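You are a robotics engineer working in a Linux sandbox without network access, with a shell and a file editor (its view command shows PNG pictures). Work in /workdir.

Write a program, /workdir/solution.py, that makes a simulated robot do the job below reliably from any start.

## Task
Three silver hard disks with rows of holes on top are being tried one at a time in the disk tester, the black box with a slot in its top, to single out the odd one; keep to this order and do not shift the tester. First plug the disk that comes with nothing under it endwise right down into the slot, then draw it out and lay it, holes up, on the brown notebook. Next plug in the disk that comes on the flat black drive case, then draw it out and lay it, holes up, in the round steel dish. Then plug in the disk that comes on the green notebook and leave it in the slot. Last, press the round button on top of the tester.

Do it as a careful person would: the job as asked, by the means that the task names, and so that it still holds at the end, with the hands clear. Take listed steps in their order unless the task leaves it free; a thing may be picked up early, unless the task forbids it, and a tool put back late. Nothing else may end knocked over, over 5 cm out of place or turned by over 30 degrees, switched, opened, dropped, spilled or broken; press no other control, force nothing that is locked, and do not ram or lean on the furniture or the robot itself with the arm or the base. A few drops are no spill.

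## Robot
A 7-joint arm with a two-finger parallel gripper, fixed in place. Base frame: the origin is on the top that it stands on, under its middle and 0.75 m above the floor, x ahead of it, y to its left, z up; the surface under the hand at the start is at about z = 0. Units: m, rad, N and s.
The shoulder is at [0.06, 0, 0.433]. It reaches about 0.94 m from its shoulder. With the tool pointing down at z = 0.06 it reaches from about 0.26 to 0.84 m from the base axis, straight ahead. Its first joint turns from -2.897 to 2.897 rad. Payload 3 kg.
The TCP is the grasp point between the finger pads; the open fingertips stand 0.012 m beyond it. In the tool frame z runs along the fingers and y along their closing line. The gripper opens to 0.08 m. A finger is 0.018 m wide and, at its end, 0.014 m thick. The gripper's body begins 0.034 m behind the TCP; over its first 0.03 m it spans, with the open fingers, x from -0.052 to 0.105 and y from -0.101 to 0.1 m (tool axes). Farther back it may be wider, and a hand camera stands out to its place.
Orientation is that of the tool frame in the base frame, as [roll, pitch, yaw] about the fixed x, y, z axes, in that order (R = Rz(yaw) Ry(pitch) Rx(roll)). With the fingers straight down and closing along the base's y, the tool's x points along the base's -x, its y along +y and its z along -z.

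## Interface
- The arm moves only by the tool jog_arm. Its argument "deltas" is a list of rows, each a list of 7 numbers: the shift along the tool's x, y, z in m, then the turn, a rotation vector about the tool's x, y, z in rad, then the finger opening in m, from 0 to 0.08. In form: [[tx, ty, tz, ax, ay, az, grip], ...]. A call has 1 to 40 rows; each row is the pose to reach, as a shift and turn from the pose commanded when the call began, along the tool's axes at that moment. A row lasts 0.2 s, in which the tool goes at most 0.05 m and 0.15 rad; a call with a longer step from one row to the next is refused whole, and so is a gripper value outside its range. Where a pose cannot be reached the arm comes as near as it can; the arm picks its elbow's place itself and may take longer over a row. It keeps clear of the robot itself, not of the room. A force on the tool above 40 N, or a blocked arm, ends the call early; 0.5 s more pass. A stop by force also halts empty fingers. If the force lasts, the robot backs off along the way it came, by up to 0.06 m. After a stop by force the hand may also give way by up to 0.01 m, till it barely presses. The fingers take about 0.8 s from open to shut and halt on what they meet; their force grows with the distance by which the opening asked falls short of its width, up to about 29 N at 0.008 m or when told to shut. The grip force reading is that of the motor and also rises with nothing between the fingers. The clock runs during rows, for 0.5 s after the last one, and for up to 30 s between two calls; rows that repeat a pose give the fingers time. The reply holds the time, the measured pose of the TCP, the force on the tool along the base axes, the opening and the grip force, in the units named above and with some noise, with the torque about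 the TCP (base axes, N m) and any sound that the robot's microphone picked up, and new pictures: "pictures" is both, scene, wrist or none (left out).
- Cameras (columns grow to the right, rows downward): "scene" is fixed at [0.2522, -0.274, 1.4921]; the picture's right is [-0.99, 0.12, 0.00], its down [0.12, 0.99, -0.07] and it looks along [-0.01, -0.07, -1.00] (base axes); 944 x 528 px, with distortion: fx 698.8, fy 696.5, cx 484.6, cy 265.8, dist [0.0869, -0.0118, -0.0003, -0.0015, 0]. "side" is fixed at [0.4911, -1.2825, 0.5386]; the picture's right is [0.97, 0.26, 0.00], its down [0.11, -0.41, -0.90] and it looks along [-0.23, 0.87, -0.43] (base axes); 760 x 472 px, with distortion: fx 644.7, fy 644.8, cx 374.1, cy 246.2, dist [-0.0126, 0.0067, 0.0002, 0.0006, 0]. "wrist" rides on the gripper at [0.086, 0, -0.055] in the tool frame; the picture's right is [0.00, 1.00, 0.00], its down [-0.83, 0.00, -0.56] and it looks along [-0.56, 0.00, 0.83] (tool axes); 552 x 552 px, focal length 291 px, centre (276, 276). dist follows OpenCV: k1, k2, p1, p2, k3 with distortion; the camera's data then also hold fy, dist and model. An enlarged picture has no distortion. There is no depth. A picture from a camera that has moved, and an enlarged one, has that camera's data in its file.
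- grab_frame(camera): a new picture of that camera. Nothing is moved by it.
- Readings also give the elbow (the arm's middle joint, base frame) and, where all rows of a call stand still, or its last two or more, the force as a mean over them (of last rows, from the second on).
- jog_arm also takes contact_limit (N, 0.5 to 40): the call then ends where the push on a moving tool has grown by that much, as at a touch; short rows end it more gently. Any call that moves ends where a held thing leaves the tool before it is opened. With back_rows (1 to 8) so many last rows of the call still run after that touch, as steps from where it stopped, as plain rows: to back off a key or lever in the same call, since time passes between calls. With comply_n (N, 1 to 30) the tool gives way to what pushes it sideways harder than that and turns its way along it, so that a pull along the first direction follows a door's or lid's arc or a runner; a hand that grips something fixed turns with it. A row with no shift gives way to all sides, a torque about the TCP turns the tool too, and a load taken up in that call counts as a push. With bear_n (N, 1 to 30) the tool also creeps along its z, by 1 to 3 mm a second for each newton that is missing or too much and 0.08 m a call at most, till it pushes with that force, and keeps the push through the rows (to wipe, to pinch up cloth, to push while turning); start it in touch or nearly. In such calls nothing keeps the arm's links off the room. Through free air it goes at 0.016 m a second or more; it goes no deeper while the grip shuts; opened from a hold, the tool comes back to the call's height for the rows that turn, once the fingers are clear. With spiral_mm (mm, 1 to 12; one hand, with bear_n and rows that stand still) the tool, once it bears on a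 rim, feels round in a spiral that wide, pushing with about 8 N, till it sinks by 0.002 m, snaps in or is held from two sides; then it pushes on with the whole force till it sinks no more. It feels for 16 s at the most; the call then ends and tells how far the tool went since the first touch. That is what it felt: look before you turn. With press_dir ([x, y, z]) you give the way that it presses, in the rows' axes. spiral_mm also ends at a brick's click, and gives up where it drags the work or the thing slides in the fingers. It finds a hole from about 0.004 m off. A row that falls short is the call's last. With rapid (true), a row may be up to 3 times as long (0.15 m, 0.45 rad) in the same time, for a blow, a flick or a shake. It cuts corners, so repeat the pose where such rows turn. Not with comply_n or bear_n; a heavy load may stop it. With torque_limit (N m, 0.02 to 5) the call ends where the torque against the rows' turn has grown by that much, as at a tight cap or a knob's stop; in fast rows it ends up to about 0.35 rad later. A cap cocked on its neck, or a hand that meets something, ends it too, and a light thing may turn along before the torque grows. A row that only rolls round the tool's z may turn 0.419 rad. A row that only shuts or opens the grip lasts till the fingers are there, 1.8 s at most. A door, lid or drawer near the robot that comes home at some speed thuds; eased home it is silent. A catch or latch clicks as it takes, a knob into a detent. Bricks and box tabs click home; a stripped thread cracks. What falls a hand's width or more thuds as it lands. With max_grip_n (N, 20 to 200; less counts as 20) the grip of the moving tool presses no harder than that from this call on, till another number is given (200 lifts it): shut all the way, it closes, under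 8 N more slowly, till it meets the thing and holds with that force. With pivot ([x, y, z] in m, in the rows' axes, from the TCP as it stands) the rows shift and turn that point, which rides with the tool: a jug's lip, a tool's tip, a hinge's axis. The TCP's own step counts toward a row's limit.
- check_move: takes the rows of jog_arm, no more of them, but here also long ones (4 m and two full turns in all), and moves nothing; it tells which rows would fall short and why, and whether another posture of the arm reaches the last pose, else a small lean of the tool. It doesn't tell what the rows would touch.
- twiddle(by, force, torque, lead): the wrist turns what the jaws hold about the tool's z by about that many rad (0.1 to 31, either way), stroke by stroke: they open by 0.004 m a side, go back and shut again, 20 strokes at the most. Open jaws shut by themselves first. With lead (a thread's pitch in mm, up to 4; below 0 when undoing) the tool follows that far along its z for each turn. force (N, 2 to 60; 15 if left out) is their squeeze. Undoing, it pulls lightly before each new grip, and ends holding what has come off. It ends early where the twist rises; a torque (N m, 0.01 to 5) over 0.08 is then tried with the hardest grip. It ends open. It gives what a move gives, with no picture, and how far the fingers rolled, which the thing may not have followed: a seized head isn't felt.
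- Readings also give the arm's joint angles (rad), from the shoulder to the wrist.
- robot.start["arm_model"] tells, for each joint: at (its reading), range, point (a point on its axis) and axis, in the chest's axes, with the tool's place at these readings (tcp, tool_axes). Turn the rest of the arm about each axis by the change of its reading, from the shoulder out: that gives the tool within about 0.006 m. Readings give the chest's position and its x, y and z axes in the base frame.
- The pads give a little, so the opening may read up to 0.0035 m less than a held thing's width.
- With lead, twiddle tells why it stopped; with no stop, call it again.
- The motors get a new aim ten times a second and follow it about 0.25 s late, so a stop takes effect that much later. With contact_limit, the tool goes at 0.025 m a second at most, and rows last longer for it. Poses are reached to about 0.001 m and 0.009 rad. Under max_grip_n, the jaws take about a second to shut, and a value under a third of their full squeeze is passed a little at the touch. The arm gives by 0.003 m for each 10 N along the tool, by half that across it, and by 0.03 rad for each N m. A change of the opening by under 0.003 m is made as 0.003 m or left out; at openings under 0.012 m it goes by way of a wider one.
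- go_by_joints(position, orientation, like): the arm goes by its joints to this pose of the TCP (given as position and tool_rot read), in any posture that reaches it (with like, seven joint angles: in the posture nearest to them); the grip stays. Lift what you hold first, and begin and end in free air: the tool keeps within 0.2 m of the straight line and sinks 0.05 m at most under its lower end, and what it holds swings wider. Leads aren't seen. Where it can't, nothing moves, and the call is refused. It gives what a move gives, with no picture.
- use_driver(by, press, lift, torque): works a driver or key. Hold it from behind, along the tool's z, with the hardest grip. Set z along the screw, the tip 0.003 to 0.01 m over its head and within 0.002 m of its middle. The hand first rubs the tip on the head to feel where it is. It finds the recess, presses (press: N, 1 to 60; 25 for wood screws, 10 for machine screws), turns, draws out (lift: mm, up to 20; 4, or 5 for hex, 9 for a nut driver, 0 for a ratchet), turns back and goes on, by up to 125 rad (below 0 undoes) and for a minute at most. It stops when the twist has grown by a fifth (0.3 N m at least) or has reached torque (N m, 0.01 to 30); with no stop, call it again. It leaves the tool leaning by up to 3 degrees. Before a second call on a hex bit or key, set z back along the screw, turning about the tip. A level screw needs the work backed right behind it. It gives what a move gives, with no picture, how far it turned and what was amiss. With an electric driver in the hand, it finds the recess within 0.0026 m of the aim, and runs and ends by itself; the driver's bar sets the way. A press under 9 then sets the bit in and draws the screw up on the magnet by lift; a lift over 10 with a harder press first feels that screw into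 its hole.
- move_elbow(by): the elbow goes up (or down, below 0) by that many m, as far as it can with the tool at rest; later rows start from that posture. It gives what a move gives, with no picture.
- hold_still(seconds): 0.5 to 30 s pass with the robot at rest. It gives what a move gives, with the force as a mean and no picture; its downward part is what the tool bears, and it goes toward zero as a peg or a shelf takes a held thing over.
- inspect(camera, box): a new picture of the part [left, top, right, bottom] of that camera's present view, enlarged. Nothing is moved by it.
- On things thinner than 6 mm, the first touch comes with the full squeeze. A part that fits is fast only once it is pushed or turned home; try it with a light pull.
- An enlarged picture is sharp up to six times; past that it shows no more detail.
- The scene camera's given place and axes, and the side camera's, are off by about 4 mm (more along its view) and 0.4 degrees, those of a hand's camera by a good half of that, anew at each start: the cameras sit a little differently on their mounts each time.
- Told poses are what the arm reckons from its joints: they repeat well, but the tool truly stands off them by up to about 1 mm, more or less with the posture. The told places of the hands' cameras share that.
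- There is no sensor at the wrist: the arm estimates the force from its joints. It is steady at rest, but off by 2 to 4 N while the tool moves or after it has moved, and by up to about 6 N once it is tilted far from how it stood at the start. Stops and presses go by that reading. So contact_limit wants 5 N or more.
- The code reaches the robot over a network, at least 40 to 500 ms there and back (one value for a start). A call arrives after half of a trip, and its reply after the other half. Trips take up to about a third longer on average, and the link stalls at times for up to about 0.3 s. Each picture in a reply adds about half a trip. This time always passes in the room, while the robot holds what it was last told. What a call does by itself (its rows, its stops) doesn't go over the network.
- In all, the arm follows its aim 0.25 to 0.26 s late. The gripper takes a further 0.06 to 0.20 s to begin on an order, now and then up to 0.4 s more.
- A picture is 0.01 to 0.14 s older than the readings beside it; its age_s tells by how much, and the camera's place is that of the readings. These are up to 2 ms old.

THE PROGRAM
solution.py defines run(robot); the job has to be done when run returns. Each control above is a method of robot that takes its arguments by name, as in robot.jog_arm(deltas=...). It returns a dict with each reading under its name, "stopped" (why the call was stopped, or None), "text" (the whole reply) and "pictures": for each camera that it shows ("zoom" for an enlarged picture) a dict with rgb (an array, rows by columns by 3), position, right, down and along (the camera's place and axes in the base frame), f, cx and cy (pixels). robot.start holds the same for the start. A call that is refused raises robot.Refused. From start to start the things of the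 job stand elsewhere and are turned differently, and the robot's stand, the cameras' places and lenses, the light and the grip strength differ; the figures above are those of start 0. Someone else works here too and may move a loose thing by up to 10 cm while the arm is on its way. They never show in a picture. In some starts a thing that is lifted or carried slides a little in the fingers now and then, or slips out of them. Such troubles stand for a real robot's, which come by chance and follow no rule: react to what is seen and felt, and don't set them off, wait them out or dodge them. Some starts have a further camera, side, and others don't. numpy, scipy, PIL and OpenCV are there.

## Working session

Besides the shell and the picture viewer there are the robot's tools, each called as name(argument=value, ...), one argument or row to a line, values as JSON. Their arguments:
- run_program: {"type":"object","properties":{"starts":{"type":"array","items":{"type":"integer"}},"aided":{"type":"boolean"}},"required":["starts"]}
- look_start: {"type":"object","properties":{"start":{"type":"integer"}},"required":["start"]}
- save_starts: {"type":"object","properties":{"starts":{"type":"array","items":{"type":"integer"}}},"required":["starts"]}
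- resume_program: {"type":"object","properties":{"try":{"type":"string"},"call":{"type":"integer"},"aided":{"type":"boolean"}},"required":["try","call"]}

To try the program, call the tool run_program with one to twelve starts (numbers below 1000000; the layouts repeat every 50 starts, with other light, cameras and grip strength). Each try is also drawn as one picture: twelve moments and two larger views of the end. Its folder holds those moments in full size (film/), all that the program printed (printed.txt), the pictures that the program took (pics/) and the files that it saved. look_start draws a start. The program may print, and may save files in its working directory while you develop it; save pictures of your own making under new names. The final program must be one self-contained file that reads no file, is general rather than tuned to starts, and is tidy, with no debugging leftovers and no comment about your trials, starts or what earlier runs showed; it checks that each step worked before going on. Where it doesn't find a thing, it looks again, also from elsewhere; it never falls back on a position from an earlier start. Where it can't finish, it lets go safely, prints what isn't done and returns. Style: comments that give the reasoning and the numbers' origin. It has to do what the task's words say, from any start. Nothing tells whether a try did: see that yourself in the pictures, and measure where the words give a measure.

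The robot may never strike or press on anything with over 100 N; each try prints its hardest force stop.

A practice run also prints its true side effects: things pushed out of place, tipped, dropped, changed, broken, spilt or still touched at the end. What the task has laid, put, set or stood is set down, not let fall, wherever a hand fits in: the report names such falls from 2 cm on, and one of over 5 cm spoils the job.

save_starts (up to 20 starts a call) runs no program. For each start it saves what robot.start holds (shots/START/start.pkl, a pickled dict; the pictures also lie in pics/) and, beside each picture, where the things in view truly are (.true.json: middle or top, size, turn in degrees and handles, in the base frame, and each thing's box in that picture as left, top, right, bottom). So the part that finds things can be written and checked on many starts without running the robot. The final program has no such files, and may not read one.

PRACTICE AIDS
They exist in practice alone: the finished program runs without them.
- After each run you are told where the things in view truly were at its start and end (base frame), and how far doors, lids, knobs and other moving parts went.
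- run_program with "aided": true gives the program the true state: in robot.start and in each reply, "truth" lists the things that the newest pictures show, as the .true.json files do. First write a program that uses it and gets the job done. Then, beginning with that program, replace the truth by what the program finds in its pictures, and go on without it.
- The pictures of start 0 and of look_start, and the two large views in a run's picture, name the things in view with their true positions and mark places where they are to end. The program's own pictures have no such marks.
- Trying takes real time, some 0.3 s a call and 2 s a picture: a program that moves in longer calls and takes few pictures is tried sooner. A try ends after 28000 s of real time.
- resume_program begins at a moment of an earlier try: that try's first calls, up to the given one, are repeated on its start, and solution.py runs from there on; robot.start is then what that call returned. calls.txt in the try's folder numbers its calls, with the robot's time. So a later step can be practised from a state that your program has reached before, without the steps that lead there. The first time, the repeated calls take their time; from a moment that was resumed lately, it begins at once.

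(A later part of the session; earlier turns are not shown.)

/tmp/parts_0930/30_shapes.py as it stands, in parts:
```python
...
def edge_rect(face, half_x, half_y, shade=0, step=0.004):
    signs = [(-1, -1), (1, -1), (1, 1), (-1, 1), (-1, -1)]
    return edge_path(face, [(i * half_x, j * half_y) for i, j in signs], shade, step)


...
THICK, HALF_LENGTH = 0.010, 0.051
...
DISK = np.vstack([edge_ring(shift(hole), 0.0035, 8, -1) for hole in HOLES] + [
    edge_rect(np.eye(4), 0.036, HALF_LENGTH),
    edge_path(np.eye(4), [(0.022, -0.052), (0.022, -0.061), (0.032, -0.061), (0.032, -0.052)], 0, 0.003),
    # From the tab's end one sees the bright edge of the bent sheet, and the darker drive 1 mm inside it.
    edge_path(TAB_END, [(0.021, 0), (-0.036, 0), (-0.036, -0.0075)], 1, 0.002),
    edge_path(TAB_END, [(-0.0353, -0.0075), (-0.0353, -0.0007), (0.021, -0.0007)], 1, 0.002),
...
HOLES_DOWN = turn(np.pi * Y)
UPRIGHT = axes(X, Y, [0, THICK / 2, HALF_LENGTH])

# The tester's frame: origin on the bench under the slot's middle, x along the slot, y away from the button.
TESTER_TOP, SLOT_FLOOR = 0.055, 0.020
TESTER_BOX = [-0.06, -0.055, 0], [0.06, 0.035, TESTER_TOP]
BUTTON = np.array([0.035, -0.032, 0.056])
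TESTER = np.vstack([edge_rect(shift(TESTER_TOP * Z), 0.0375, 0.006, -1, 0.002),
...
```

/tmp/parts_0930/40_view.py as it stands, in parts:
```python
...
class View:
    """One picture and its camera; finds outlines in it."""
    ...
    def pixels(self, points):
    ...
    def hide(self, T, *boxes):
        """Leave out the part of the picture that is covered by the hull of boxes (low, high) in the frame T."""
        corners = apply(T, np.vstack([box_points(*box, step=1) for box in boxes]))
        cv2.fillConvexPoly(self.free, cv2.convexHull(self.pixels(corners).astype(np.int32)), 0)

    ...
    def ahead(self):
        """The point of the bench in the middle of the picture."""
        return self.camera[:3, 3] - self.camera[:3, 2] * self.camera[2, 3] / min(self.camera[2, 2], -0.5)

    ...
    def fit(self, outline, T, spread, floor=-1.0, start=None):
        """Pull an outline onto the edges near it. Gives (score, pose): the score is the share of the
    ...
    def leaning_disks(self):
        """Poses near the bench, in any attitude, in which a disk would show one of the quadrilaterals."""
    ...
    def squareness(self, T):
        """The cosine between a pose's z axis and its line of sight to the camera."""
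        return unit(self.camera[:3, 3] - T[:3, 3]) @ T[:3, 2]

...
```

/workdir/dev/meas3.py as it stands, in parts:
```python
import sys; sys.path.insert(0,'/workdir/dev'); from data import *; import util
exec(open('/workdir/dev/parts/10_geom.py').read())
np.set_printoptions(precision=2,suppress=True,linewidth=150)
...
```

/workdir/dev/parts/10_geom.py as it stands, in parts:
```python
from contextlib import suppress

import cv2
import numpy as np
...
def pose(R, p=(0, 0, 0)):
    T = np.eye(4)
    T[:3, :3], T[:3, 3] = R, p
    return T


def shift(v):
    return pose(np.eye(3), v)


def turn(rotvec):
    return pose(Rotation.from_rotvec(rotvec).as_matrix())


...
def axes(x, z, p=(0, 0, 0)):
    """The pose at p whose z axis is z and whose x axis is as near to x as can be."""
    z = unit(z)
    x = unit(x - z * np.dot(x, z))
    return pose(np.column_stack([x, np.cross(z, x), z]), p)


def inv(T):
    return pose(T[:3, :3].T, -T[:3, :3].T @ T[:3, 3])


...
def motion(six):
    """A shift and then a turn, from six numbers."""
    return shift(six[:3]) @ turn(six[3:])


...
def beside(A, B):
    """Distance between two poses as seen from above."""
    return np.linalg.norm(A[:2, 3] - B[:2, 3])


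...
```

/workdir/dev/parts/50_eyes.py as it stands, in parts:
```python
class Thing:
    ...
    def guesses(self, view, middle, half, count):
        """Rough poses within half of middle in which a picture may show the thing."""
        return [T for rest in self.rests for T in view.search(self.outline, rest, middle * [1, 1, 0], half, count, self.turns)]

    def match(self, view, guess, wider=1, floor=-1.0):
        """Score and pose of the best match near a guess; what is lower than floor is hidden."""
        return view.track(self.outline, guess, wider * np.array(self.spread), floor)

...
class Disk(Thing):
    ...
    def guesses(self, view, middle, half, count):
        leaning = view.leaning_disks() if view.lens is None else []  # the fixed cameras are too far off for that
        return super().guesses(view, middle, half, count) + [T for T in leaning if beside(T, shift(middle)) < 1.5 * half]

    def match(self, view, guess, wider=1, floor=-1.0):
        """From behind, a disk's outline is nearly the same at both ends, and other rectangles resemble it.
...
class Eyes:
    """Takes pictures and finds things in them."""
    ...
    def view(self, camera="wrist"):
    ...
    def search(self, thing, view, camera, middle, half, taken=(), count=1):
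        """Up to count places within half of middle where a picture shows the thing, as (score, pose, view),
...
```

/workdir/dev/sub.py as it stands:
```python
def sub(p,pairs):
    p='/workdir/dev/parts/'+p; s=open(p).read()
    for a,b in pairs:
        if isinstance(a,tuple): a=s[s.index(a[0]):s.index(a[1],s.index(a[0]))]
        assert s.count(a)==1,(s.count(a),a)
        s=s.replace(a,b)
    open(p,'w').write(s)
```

View /tmp/m.png

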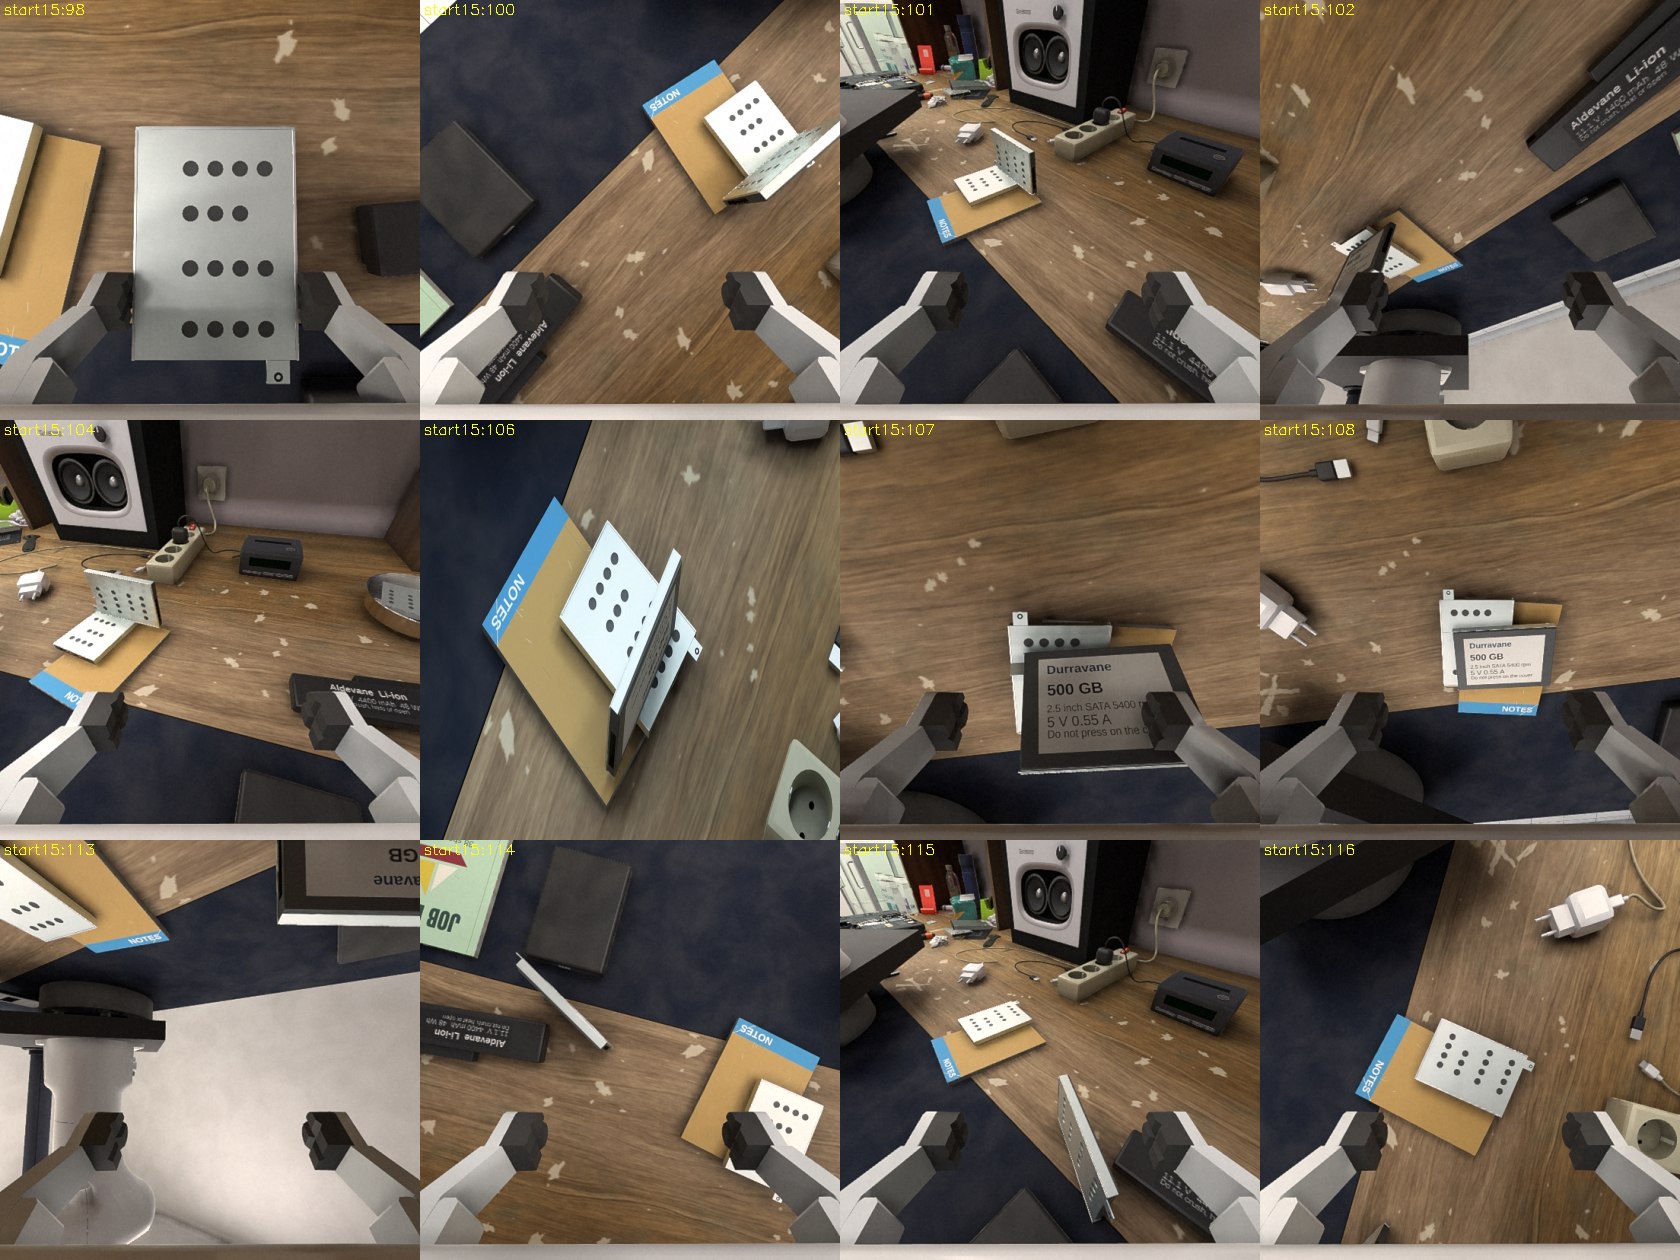

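```bash
cd /workdir; ls runs/037_start15/pics | sed -n '200,206p'; cat dev/t_search.py dev/env.py dev/pics.py; cat runs/037_start15/pics/*104*.json | head -c 1500
```

```text
385_wrist.png
388_wrist.json
388_wrist.png
397_wrist.json
397_wrist.png
403_wrist.json
403_wrist.png
exec(open('/workdir/dev/env.py').read())
FLATS=[0.01,0.01,0.01,0.01,0.01,0.1]
for s in range(int(sys.argv[1]),int(sys.argv[2])):
    st=util.start(s); v=View(st['pictures']['scene']); tr=util.truth(s); mid=np.array(st['position'])*[1,1,0]
    vis=[t['name'] for t in __import__('json').load(open(glob.glob(f'/workdir/shots/{s}/pics/*scene*.true.json')[0]))['things'] if 'box' in t]
    line=f'{s:2d} '; t0=time.time()
    for name,o,rest,n,turns in (('spare disk',DISK,shift(0.008*Z)@HOLES_UP,5,48),('disk tester bay',TESTER,np.eye(4),3,48),('brown notebook',NOTEBOOK,np.eye(4),3,72),('steel parts dish',DISH,np.eye(4),3,1)):
        P=[np.array(t.get('centre',t.get('top'))) for t in tr if t['name']==name]; line+=' | '+name[:6]+str(sum(name.replace(' bay','') in x and 'cord' not in x for x in vis))
        for T in v.search(o,rest,mid,0.62,n,turns):
            sc,T=v.fit(o,T,[0.005,0.005,0.003,0.01,0.01,0.1]); d=min([np.linalg.norm((T[:3,3]-p)[:2]) for p in P] or [9])
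            line+=f" {'*' if d<0.03 else ' '}{sc:.2f}"
    print(line,f'{time.time()-t0:.1f}s')
import sys,glob,time; sys.path.insert(0,'/workdir/dev'); from data import *; import util
for _f in sorted(glob.glob('/workdir/dev/parts/[0-8]*.py')): exec(compile(open(_f).read(),_f,'exec'))
np.set_printoptions(precision=2,suppress=True,linewidth=170)
def err(A,B):
    E=inv(A)@B; return np.concatenate([E[:3,3]*1000,np.degrees(rotvec(E))])
def draw(v,outline,T,im=None,col=(0,255,0)):
    im=v.rgb.copy() if im is None else im
    for u in v.pixels(apply(T,v.facing(outline,T)[:,:3])): cv2.circle(im,(int(round(u[0])),int(round(u[1]))),1,col,-1)
    return im
import sys; sys.path.insert(0,'/workdir/dev'); from data import *
import json
def files(run): return [f for f in sorted(glob.glob(f'/workdir/runs/{run}/pics/*.png')) if not f.split('/')[-1].startswith('000')]
def pic(run,n):
    f=files(run)[n-1]; p=json.load(open(f[:-4]+'.json')); p['rgb']=cv2.imread(f)[...,::-1].copy(); p['file']=f; return p
if __name__=='__main__':
    ims=[]
    for a in sys.argv[2:]:
        r,ns=a.split(':')
        for n in ns.split(','):
            im=cv2.resize(pic(r,int(n))['rgb'],(420,420),interpolation=cv2.INTER_AREA); cv2.putText(im,f'{r[-7:]}:{n}',(3,14),0,.5,(255,255,0)); ims.append(im)
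    sheet(ims,int(sys.argv[1]))cat: 'runs/037_start15/pics/*104*.json': No such file or directory
```

```bash
cd /workdir; for s in 16 17 18 19; do grep -a -A3 "insert" runs/037_start$s/log.txt | grep -a "look pic" | sed -E 's/.*look pic ([0-9]+).*/\1/' | tr '\n' ','; echo " $s"; done; A=""; for s in 16 17 18; do A="$A 037_start$s:$(grep -a -A3 "insert" runs/037_start$s/log.txt | grep -a "look pic" | sed -E 's/.*look pic ([0-9]+).*/\1/' | paste -sd,)"; done; python3 dev/pics.py 3 $A; python3 -c "
from PIL import Image
im=Image.open('/tmp/m.png'); im.resize((im.width*2//3, im.height*2//3)).save('/tmp/m.png')"
```

```text
27,54,82, 16
27,54,82, 17
27,54,82, 18
43,70,98, 19
```

View /tmp/m.png

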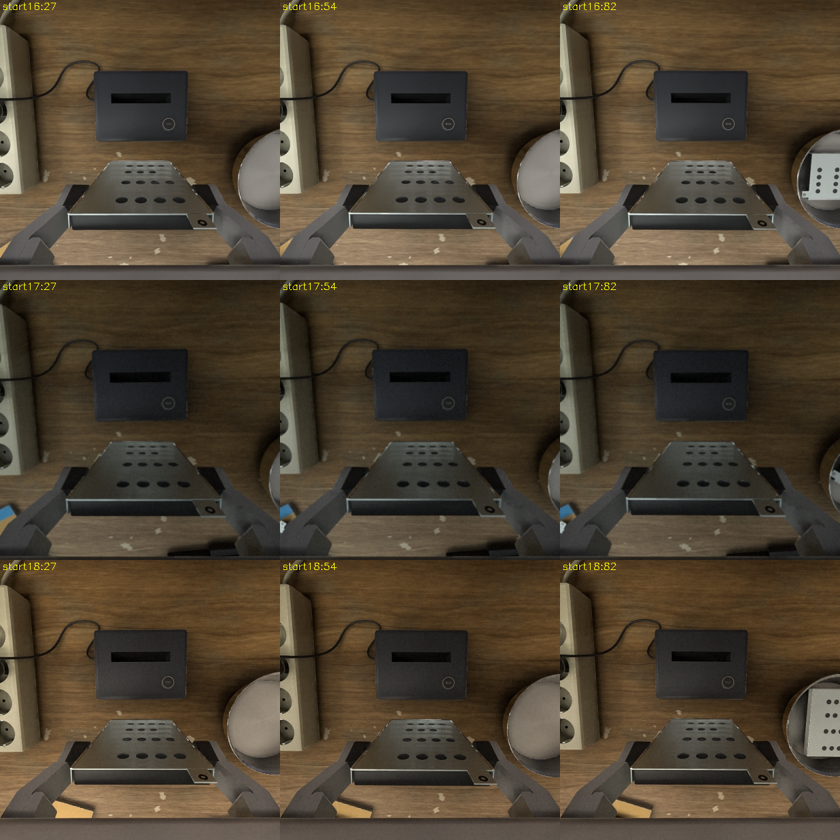

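```bash
cd /workdir; cat dev/t_quad.py | head -30; cat dev/data.py; ls runs | tr '\n' ' '; cat runs/037_start15/pics/385_wrist.json | head -c 700; grep -a "mount" runs/037_start15/log.txt; sed -n 1,12p runs/037_start15/calls.txt | cut -c1-200
```

```text
exec(open('/workdir/dev/env.py').read()); from pics import pic, files
ims=[]; d=Disk('d')
for a in sys.argv[1:]:
    r,ns=a.split(':')
    for n in ns.split(','):
        p=pic(r,int(n)); v=View(p); t0=time.time(); Q=v.quadrilaterals(); t1=time.time(); P=v.leaning_disks(); t2=time.time()
        g=sorted([v.fit(DISK,T,[.005,.005,.01,.15,.15,.08]) for T in P],key=lambda x:-x[0]); t3=time.time()
        res=Eyes.distinct([(s,T) for s,T in g if s>0.3])[:4]
        res=[v.track(DISK,T,d.spread) for s,T in res]
        print(r,n,len(Q),len(P),f'{t1-t0:.2f} {t2-t1:.2f} {t3-t2:.2f}',[(round(float(s),2),round(float(np.degrees(np.arccos(T[2,2])))),d.convincing(s,T,v)) for s,T in res])
        im=v.rgb.copy()
        for c,k in Q: cv2.polylines(im,[c.round().astype(np.int32)],True,(255,0,0) if k is PATCHES else (0,128,255),1)
        for s,T in res:
            if d.convincing(s,T,v): draw(v,DISK,T,im)
        ims.append(im)
sheet(ims,4,size=(420,420))
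import pickle,glob,cv2,numpy as np
def load(f):
    d=pickle.load(open(f,'rb')); p=d['pic']
    if p['rgb'].ndim<3 or p['rgb'].shape[-1]!=3: p['rgb']=cv2.imdecode(p['rgb'],1)
    d['file']=f; return d
def find(run,tag): return sorted(glob.glob(f'/workdir/runs/{run}/*_{tag}.pkl'))
def sheet(ims,cols,out='/tmp/m.png',size=None):
    if size: ims=[cv2.resize(i,size,interpolation=cv2.INTER_AREA) for i in ims]
    h=max(i.shape[0] for i in ims); w=max(i.shape[1] for i in ims); rows=-(-len(ims)//cols); S=np.zeros((rows*h,cols*w,3),np.uint8)
    for k,i in enumerate(ims): S[k//cols*h:k//cols*h+i.shape[0],k%cols*w:k%cols*w+i.shape[1]]=i
    cv2.imwrite(out,S[...,::-1])
003_start6 004_start6 005_start6 006_start6 007_start6 008_start6 009_start6 010_start6 011_start6 012_start6 013_start6 014_start6 015_start6 016_start6 017_start0 017_start1 017_start2 017_start3 017_start4 017_start5 018_start0 019_start0 020_start0 021_start1 021_start3 021_start4 022_start2 022_start4 022_start5 022_start6 022_start7 022_start8 023_start2 023_start6 023_start7 023_start8 024_start6 025_start10 025_start6 025_start7 025_start9 026_start7 027_start6 028_start6 029_start9 030_start11 030_start12 030_start13 030_start14 031_start11 032_start1 032_start10 032_start4 032_start9 033_start1 033_start14 033_start3 033_start4 034_start11 034_start12 034_start13 034_start14 035_start14 036_start14 037_start14 037_start15 037_start16 037_start17 037_start18 037_start19 {"position": [0.437, -0.1247, 0.1116], "right": [0.7067, -0.7075, 0.0021], "down": [-0.7066, -0.7059, -0.0496], "along": [0.0366, 0.0336, -0.9987], "f": 290.7, "cx": 276.0, "cy": 276.0, "age_s": 0.048}[ 25    26]   mount 5 [-2.5  1.4  4.8] [-0.25, 0.17, 0.06]
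1 0.1 s grab_frame
2 2.0 s inspect
3 2.2 s grab_frame
4 3.1 s inspect
5 3.5 s inspect
6 3.9 s inspect
7 4.2 s grab_frame
8 5.4 s inspect
9 5.6 s grab_frame
10 5.9 s inspect
11 8.1 s go_by_joints
12 9.7 s go_by_joints
```

```bash
cd /workdir; cat > dev/lostset.py <<'E'
import re,glob,pickle,numpy as np
def cases():
    out=[]
    for f in sorted(glob.glob('/workdir/runs/0[2-9]*/log.txt')):
        run=f.split('/')[-2]; L=open(f,errors='replace').read().splitlines(); mount=None; cur=None
        for l in L:
            m=re.search(r'mount \d+ \[(.*?)\] \[(.*?)\]',l)
            if m: mount=np.r_[np.array(m[1].split(),float)/1000,np.radians(np.array(m[2].split(','),float))]
            if re.search(r'INJECT|left the tool|slipped',l): cur=[]
            m=re.search(r'search the (\w+) disk (\w+) pic (\d+) .* -> \[(.*)\]$',l)
            if m and cur is not None:
                if m[2]=='wrist': cur.append((int(m[3]),bool(m[4])))
                if m[4]:
                    k=re.search(r"\[([-\d., ]+)\], 'err \[(.*?)\] tilt ([\d.]+)/(\d+)",m[4])
                    if k and mount is not None:
                        e=np.array(k[2].split(),float); ok=np.abs(e).max()<12 and abs(float(k[3])-int(k[4]))<12
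                        out.append(dict(run=run,mount=mount,pics=cur,pos=np.array(k[1].split(','),float)/1000,tilt=int(k[4]),ok=ok))
                    cur=None
            elif re.search(r'\] +(pick|plug|lay) ',l): cur=None
    return out
if __name__=='__main__':
    for c in cases(): print(c['run'],c['tilt'],c['ok'],(c['pos']*1000).round(),''.join(f" {n}{'*' if s else ''}" for n,s in c['pics']))
E
python3 dev/lostset.py | awk '{print}' | cut -c1-120
```

```text
021_start1 0 True [ 274. -157.   11.]  35*
021_start1 0 True [ 212. -190.   11.]  59*
021_start1 90 True [ 285. -209.   51.]  91*
021_start1 0 True [ 440. -425.   17.]  103*
021_start3 0 True [ 384. -327.   26.]  42*
021_start3 0 True [ 371. -337.   26.]  46*
021_start3 0 True [ 335. -317.   26.]  50*
021_start4 0 True [ 389. -319.   27.]  41*
022_start4 0 True [ 283. -216.   11.]  20*
022_start4 0 True [ 282. -217.   10.]  24*
022_start4 180 True [679. -71.  -1.]  88*
023_start2 0 True [ 269. -369.   13.]  21
023_start2 90 True [ 286. -215.   55.]  41
023_start2 0 True [ 214. -233.    9.]  57*
023_start6 172 True [295. 177.   6.]  35*
023_start6 90 True [349.  40.  51.]  40*
023_start7 180 True [403. 103.   2.]  24*
023_start8 14 True [ 441. -229.   20.]  21*
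023_start8 90 True [ 283. -212.   56.]  77 93 104*
023_start8 90 True [ 284. -212.   52.]  109*
025_start10 180 True [ 250. -141.    2.]  28*
025_start10 180 True [ 320. -190.    2.]  46*
025_start10 90 True [ 458. -122.   35.]  89 90 91 92*
025_start7 0 True [373.  89.  11.]  24*
025_start7 0 True [352.  40.  10.]  34*
025_start9 1 True [ 471. -332.   28.]  27*
025_start9 7 True [ 461. -320.   23.]  32*
025_start9 167 True [ 282. -228.   14.]  46*
025_start9 180 True [493. -40.   6.]  58*
025_start9 0 True [294. -30.  17.]  92*
025_start9 180 False [ 288. -287.   13.]  111 112 113 114 115 116
030_start11 0 True [ 406. -176.   10.]  27*
030_start11 7 True [ 356. -444.   15.]  32*
030_start11 90 True [641.   3.  53.]  69 70 71*
030_start11 0 True [780. 166.  11.]  77*
030_start12 0 True [448. 417.  10.]  33*
030_start12 180 True [288. 169.   8.]  44*
030_start12 0 False [495.  60.  27.]  50 51 52 53*
030_start12 146 True [441. 436.  29.]  70*
030_start12 0 True [433. 660.  10.]  82*
030_start13 0 True [417. 152.  11.]  27*
030_start13 0 True [352.  75.  11.]  32*
030_start13 85 True [446. 515.  86.]  53 54 55 71 82 83 84 85 86 87*
030_start14 0 True [ 252. -183.   12.]  27*
030_start14 9 True [ 238. -327.   20.]  32*
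030_start14 0 True [ 264. -157.   12.]  89*
030_start14 0 True [ 268. -137.   12.]  94*
032_start1 90 True [ 675. -155.   47.]  73 74 75 76 77 78 94 105 106 107 108 109 110 111 112 113 114*
032_start1 90 True [ 676. -152.   47.]  118 119 120 121 122 123 139 150 151 152 153 154 155 156 157 158 159*
032_start10 0 True [ 505. -441.   16.]  80*
032_start4 180 True [511. -81.  -0.]  52*
032_start4 180 True [559. -31.  -1.]  57*
032_start4 90 True [535. -34.  49.]  69 70 71*
032_start4 0 True [430. -78.  11.]  82*
033_start1 180 True [ 732. -329.    1.]  47 48*
033_start1 0 True [628. -50.   9.]  86*
033_start1 90 True [ 672. -148.   50.]  102 103 104 105 106*
033_start3 90 True [495. -53.  49.]  53 54 55 56 57*
033_start4 0 True [ 508. -441.   17.]  75*
034_start13 173 True [330. 110.   3.]  40 41*
034_start13 90 True [354. 196.  36.]  54 55 56 57*
034_start14 0 True [ 251. -175.   11.]  21*
034_start14 13 True [579. 154.  20.]  32*
037_start15 90 True [ 411. -141.   48.]  35 36 37 38 39*
037_start15 0 True [374. -38.  18.]  44*
037_start15 20 True [ 294. -109.   21.]  85 86*
037_start15 0 True [337.  15.  17.]  99 100 101 102 103 104
037_start15 0 True [333.   6.  18.]  113 114 115*
037_start15 20 True [ 462. -200.   23.]  128*
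037_start15 180 True [ 657. -218.    9.]  146 147*
037_start15 180 True [ 643. -153.   -0.]  170*
```

```bash
cd /workdir; cp -r dev/parts /tmp/parts_1200; cat > /tmp/e1.py <<'E'
from sub import sub
sub('30_shapes.py',[("UPRIGHT = axes(X, Y, [0, THICK / 2, HALF_LENGTH])\n",
"""UPRIGHT = axes(X, Y, [0, THICK / 2, HALF_LENGTH])
ON_SIDE = [axes(side * Z, Y, [0, THICK / 2, 0.036]) for side in (1, -1)]
# The narrow face that a standing disk turns upward, with the ways of resting that show it.
CRESTS = [(edge_rect(shift(2 * HALF_LENGTH * Z), 0.036, THICK / 2, 0, 0.002), [UPRIGHT]),
          (edge_rect(shift(0.072 * Z), HALF_LENGTH, THICK / 2, 1, 0.002), ON_SIDE)]
""")])
sub('50_eyes.py',[("""        leaning = view.leaning_disks() if view.lens is None else []  # the fixed cameras are too far off for that
        return super().guesses(view, middle, half, count) + [T for T in leaning if beside(T, shift(middle)) < 1.5 * half]
""","""        poses = super().guesses(view, middle, half, count)
        if view.lens is None:  # only the hand camera comes near enough to make out a disk that leans or stands
            poses += [T for T in view.leaning_disks() if beside(T, shift(middle)) < 1.5 * half]
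            for (crest, rests), height in product(CRESTS, (0.0, 0.016)):
                for T in view.search(crest, shift(height * Z), middle * [1, 1, 0], half, count, 96):
                    poses += [T @ turn(yaw * Z) @ rest for yaw in (0, np.pi) for rest in rests]
        return poses
""")])
sub('10_geom.py',[("from contextlib import suppress\n","from contextlib import suppress\nfrom itertools import product\n")])
E
cd dev; PYTHONPATH=. python3 /tmp/e1.py; cd ..
cat > dev/t_lost.py <<'E'
exec(open('/workdir/dev/env.py').read()); from pics import pic, files; from lostset import cases
CAM=axes(Y,[-0.56,0,0.83],[0.086,0,-0.055])
def view_of(run,n,mount):
    p=pic(run,n); v=View(p,motion(mount)); tool=v.told@inv(CAM); inner=0.04
    v.hide(tool, ([-0.03, -0.1, -0.05], [0.02, 0.1, -0.034]))
    for side in (tool, tool @ turn(np.pi * Z)):
        v.hide(side, ([-0.01, inner, -0.013], [0.01, inner + 0.018, 0.013]),([-0.013, inner + 0.009, -0.04], [0.013, inner + 0.04, -0.03]))
    return v
if __name__=='__main__':
    E=Eyes(None); d=Disk('d'); C=[c for c in cases() if c['tilt']>60 and c['tilt']<120 and c['ok'] and len(c['pics'])>1]
    C+=[dict(run='037_start15',mount=np.r_[-.0025,.0014,.0048,np.radians([-.25,.17,.06])],pics=[(n,0) for n in ns],pos=np.array(p)) for ns,p in (([100,101,102,103,104,107,108],[.35,.01,.05]),([113,114,115],[.47,-.23,.036]))]
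    for c in C[int(sys.argv[1])::int(sys.argv[2])]:
        for n,s in c['pics'][:7]:
            v=view_of(c['run'],n,c['mount']); t0=time.time(); F=E.search(d,v,'wrist',v.ahead(),0.3,[],2)
            px=v.pixels(c['pos']); inview=(0<px).all() and (px<552).all()
            print(c['run'],n,'*' if s else ' ','in' if inview else '--',[(round(float(s),2),round(np.linalg.norm(T[:3,3]-c['pos'])*1000),round(float(np.degrees(np.arccos(T[2,2]))))) for s,T,_ in F],f'{time.time()-t0:.0f}s',flush=True)
E
(OMP_NUM_THREADS=1 timeout 550 python3 dev/t_lost.py 0 2 > /tmp/a.txt 2>&1 &); OMP_NUM_THREADS=1 timeout 550 python3 dev/t_lost.py 1 2 > /tmp/b.txt 2>&1; sleep 20; cat /tmp/a.txt /tmp/b.txt
```

```text
023_start8 77   in [(0.89, 151, 0)] 7s
023_start8 93   -- [] 7s
023_start8 104 * in [(0.85, 149, 1), (0.77, 322, 2)] 8s
030_start11 69   in [] 7s
030_start11 70   in [] 6s
030_start11 71 * in [(0.75, 2, 89)] 7s
032_start1 73   in [] 7s
032_start1 74   in [] 6s
032_start1 75   in [(0.9, 302, 0)] 5s
032_start1 76   in [(0.85, 332, 1)] 7s
032_start1 77   in [] 7s
032_start1 78   in [] 5s
032_start1 94   -- [] 5s
032_start4 69   in [(0.85, 250, 2)] 7s
032_start4 70   in [(0.84, 249, 2)] 8s
032_start4 71 * in [(0.85, 248, 0), (0.82, 0, 90)] 4s
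033_start3 53   in [(0.92, 203, 0)] 8s
033_start3 54   in [(0.97, 203, 1)] 7s
033_start3 55   in [(0.91, 202, 0)] 6s
033_start3 56   in [(0.81, 207, 1)] 7s
033_start3 57 * in [(0.87, 0, 90)] 7s
037_start15 35   in [(0.96, 177, 0)] 6s
037_start15 36   in [(0.93, 177, 0)] 7s
037_start15 37   in [(0.99, 178, 1)] 6s
037_start15 38   in [(0.93, 177, 0)] 6s
037_start15 39 * in [(0.92, 177, 0), (0.86, 0, 90)] 5s
037_start15 113   -- [(0.72, 58, 103)] 7s
037_start15 114   in [] 6s
037_start15 115   in [(0.94, 274, 0)] 6s
025_start10 89   in [(0.8, 205, 0)] 6s
025_start10 90   in [(0.82, 206, 0), (0.81, 319, 0)] 5s
025_start10 91   in [(0.88, 204, 0)] 7s
025_start10 92 * in [(0.92, 207, 1), (0.88, 1, 90)] 4s
030_start13 53   in [] 6s
030_start13 54   in [] 6s
030_start13 55   in [] 7s
030_start13 71   in [] 5s
030_start13 82   -- [] 6s
030_start13 83   -- [(0.83, 472, 1)] 7s
030_start13 84   in [] 8s
032_start1 118   in [] 7s
032_start1 119   in [] 8s
032_start1 120   in [(0.89, 305, 1)] 5s
032_start1 121   in [(0.85, 334, 1)] 7s
032_start1 122   in [] 7s
032_start1 123   in [] 6s
032_start1 139   -- [] 5s
033_start1 102   in [(0.81, 259, 162)] 7s
033_start1 103   in [] 7s
033_start1 104   in [(0.84, 301, 1)] 5s
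033_start1 105   in [(0.86, 335, 1)] 7s
033_start1 106 * in [(0.83, 2, 90)] 8s
034_start13 54   in [] 6s
034_start13 55   in [(0.83, 205, 0)] 6s
034_start13 56   in [] 6s
034_start13 57 * in [(0.77, 1, 91)] 7s
037_start15 100   in [] 7s
037_start15 101   in [(0.78, 20, 90)] 5s
037_start15 102   in [] 8s
037_start15 103   -- [(0.79, 469, 3)] 8s
037_start15 104   in [(0.86, 22, 91)] 5s
037_start15 107   in [] 7s
037_start15 108   in [(0.84, 49, 180)] 7s
```

```bash
cd /workdir; python3 dev/pics.py 5 030_start11:69,70 032_start4:69,70 033_start3:53,54,55,56 037_start15:36,37,38 025_start10:89,90,91 034_start13:54,55,56 033_start1:102,103,104; python3 -c "
from PIL import Image
im=Image.open('/tmp/m.png'); im.resize((im.width*3//4, im.height*3//4)).save('/tmp/m.png')"
```

```text
(no output)
```

View /tmp/m.png

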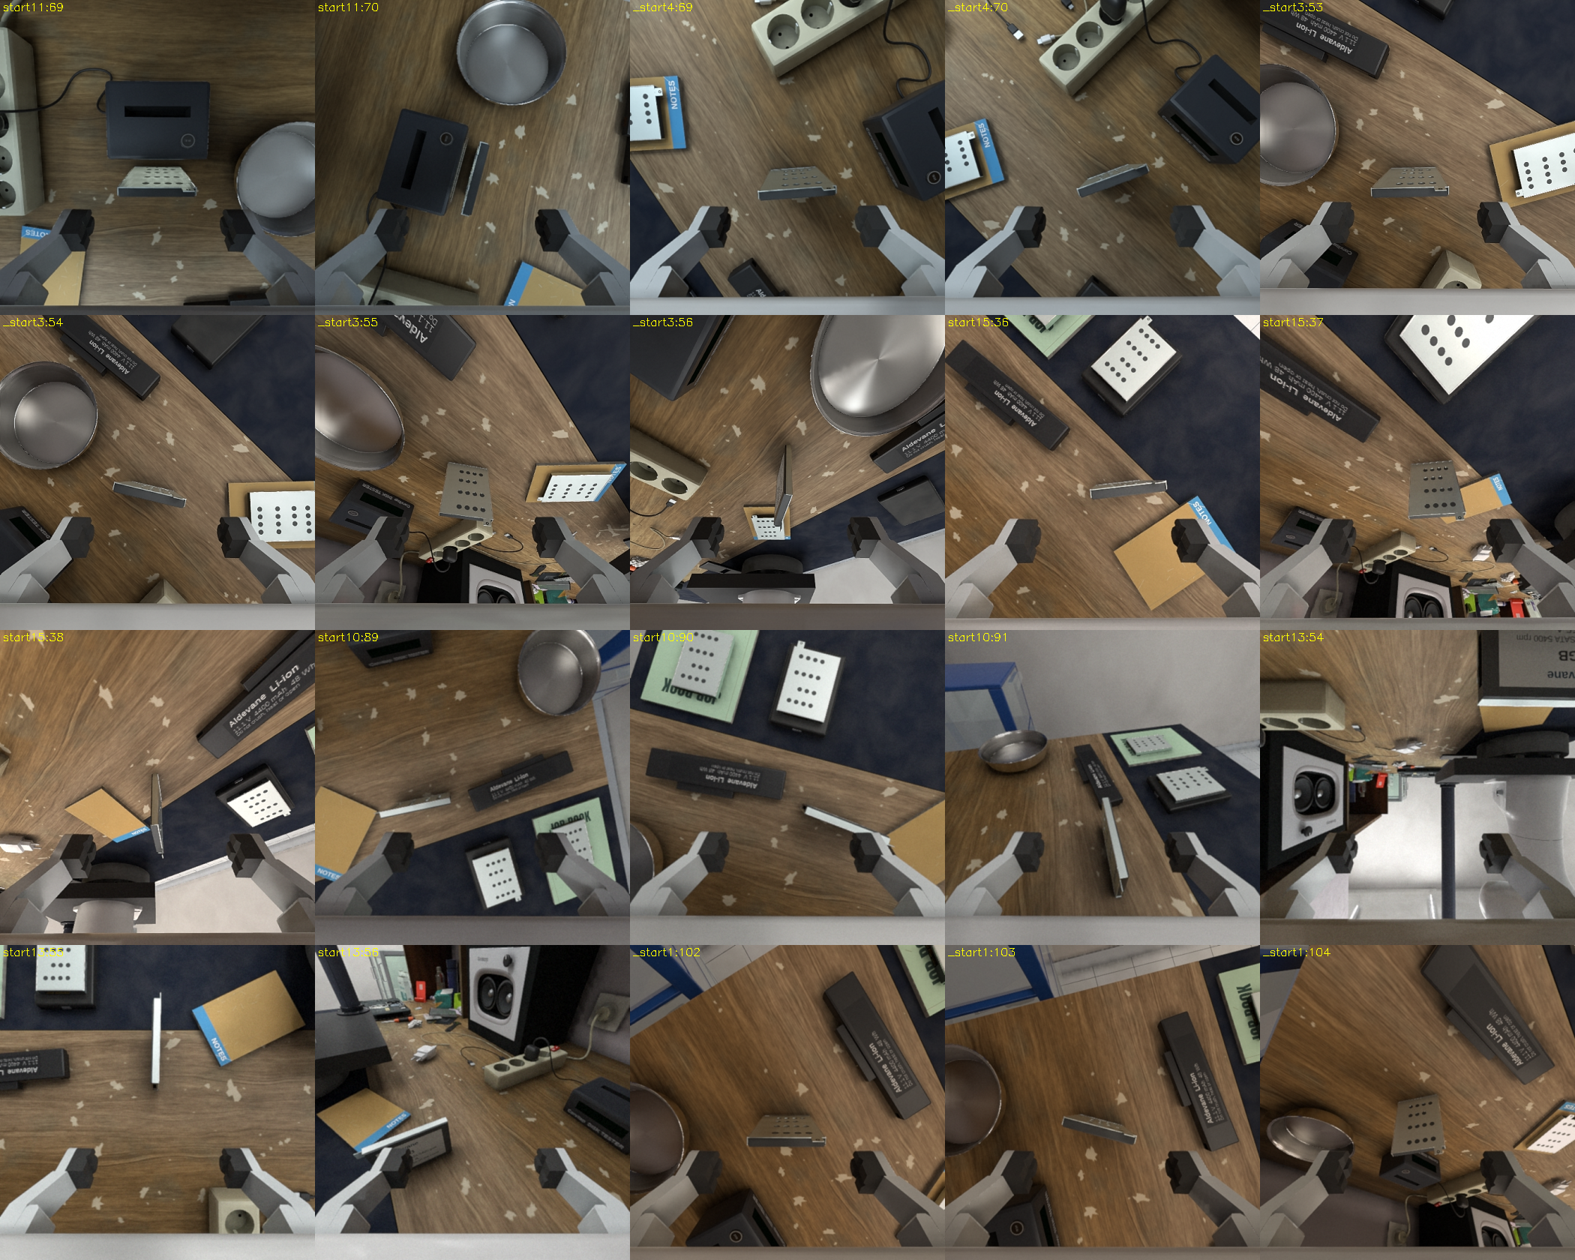

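```bash
cd /workdir; cat > /tmp/t1.py <<'E'
import sys; sys.argv=['x']; __name__='m'; exec(open('/workdir/dev/t_lost.py').read())
C={(c['run'],n):c for c in cases() for n,_ in c['pics']}; d=Disk('d'); ims=[]
for key in (('033_start3',55),('037_start15',37),('033_start1',104),('033_start3',53),('032_start4',69),('030_start11',69),('033_start1',102),('034_start13',56),('034_start13',55),('025_start10',89),('037_start15',36)):
    c=C[key]; v=view_of(*key,c['mount'])
    G=d.guesses(v,v.ahead(),0.3,5); near=[T for T in G if np.linalg.norm(T[:3,3]-c['pos'])<0.025 and abs(T[2,2])<0.5]
    allf=sorted([v.fit(DISK,T,d.spread) for T in G],key=lambda x:-x[0]); rank=[k for k,(s,T) in enumerate(allf) if np.linalg.norm(T[:3,3]-c['pos'])<0.025 and abs(T[2,2])<0.5]
    rests=[UPRIGHT] if c['pos'][2]>0.043 else ON_SIDE
    best=max((d.match(v,pose((turn(y*Z)@r)[:3,:3],c['pos'])) for y in np.arange(0,6.28,0.26) for r in rests),key=lambda x:x[0])
    print(key,len(G),len(near),rank[:4],[round(allf[k][0],2) for k in rank[:3]],[round(d.match(v,allf[k][1])[0],2) for k in rank[:3]],'oracle',round(best[0],2),'sq',round(v.squareness(best[1]),2))
E
OMP_NUM_THREADS=1 python3 /tmp/t1.py
```

```text
('033_start3', 55) 119 0 [] [] [] oracle 0.85 sq 0.73
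('037_start15', 37) 97 0 [] [] [] oracle 0.77 sq 0.73
('033_start1', 104) 88 0 [] [] [] oracle 0.79 sq 0.72
('033_start3', 53) 88 4 [2, 3, 15, 22] [np.float64(0.7), np.float64(0.69), np.float64(0.41)] [np.float64(0.69), np.float64(0.69), np.float64(0.5)] oracle 0.69 sq 0.23
('032_start4', 69) 80 4 [2, 5, 6, 9] [np.float64(0.67), np.float64(0.5), np.float64(0.47)] [np.float64(0.67), np.float64(0.52), np.float64(0.46)] oracle 0.67 sq 0.24
('030_start11', 69) 88 10 [0, 1, 3, 4] [np.float64(0.73), np.float64(0.73), np.float64(0.48)] [np.float64(0.73), np.float64(0.73), np.float64(0.48)] oracle 0.73 sq 0.23
('033_start1', 102) 82 2 [0, 8] [np.float64(0.64), np.float64(0.47)] [np.float64(0.64), np.float64(0.46)] oracle 0.64 sq 0.24
('034_start13', 56) 99 0 [] [] [] oracle 0.74 sq -0.62
('034_start13', 55) 116 14 [2, 4, 7, 9] [np.float64(0.71), np.float64(0.63), np.float64(0.62)] [0.0, np.float64(0.72), np.float64(0.76)] oracle 0.74 sq -0.01
('025_start10', 89) 102 10 [6, 8, 9, 14] [np.float64(0.63), np.float64(0.6), np.float64(0.6)] [np.float64(0.64), np.float64(0.62), np.float64(0.61)] oracle 0.84 sq -0.01
('037_start15', 36) 100 8 [6, 14, 61, 77] [np.float64(0.77), np.float64(0.52), np.float64(0.31)] [np.float64(0.78), np.float64(0.52), np.float64(0.36)] oracle 0.77 sq 0.05
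```

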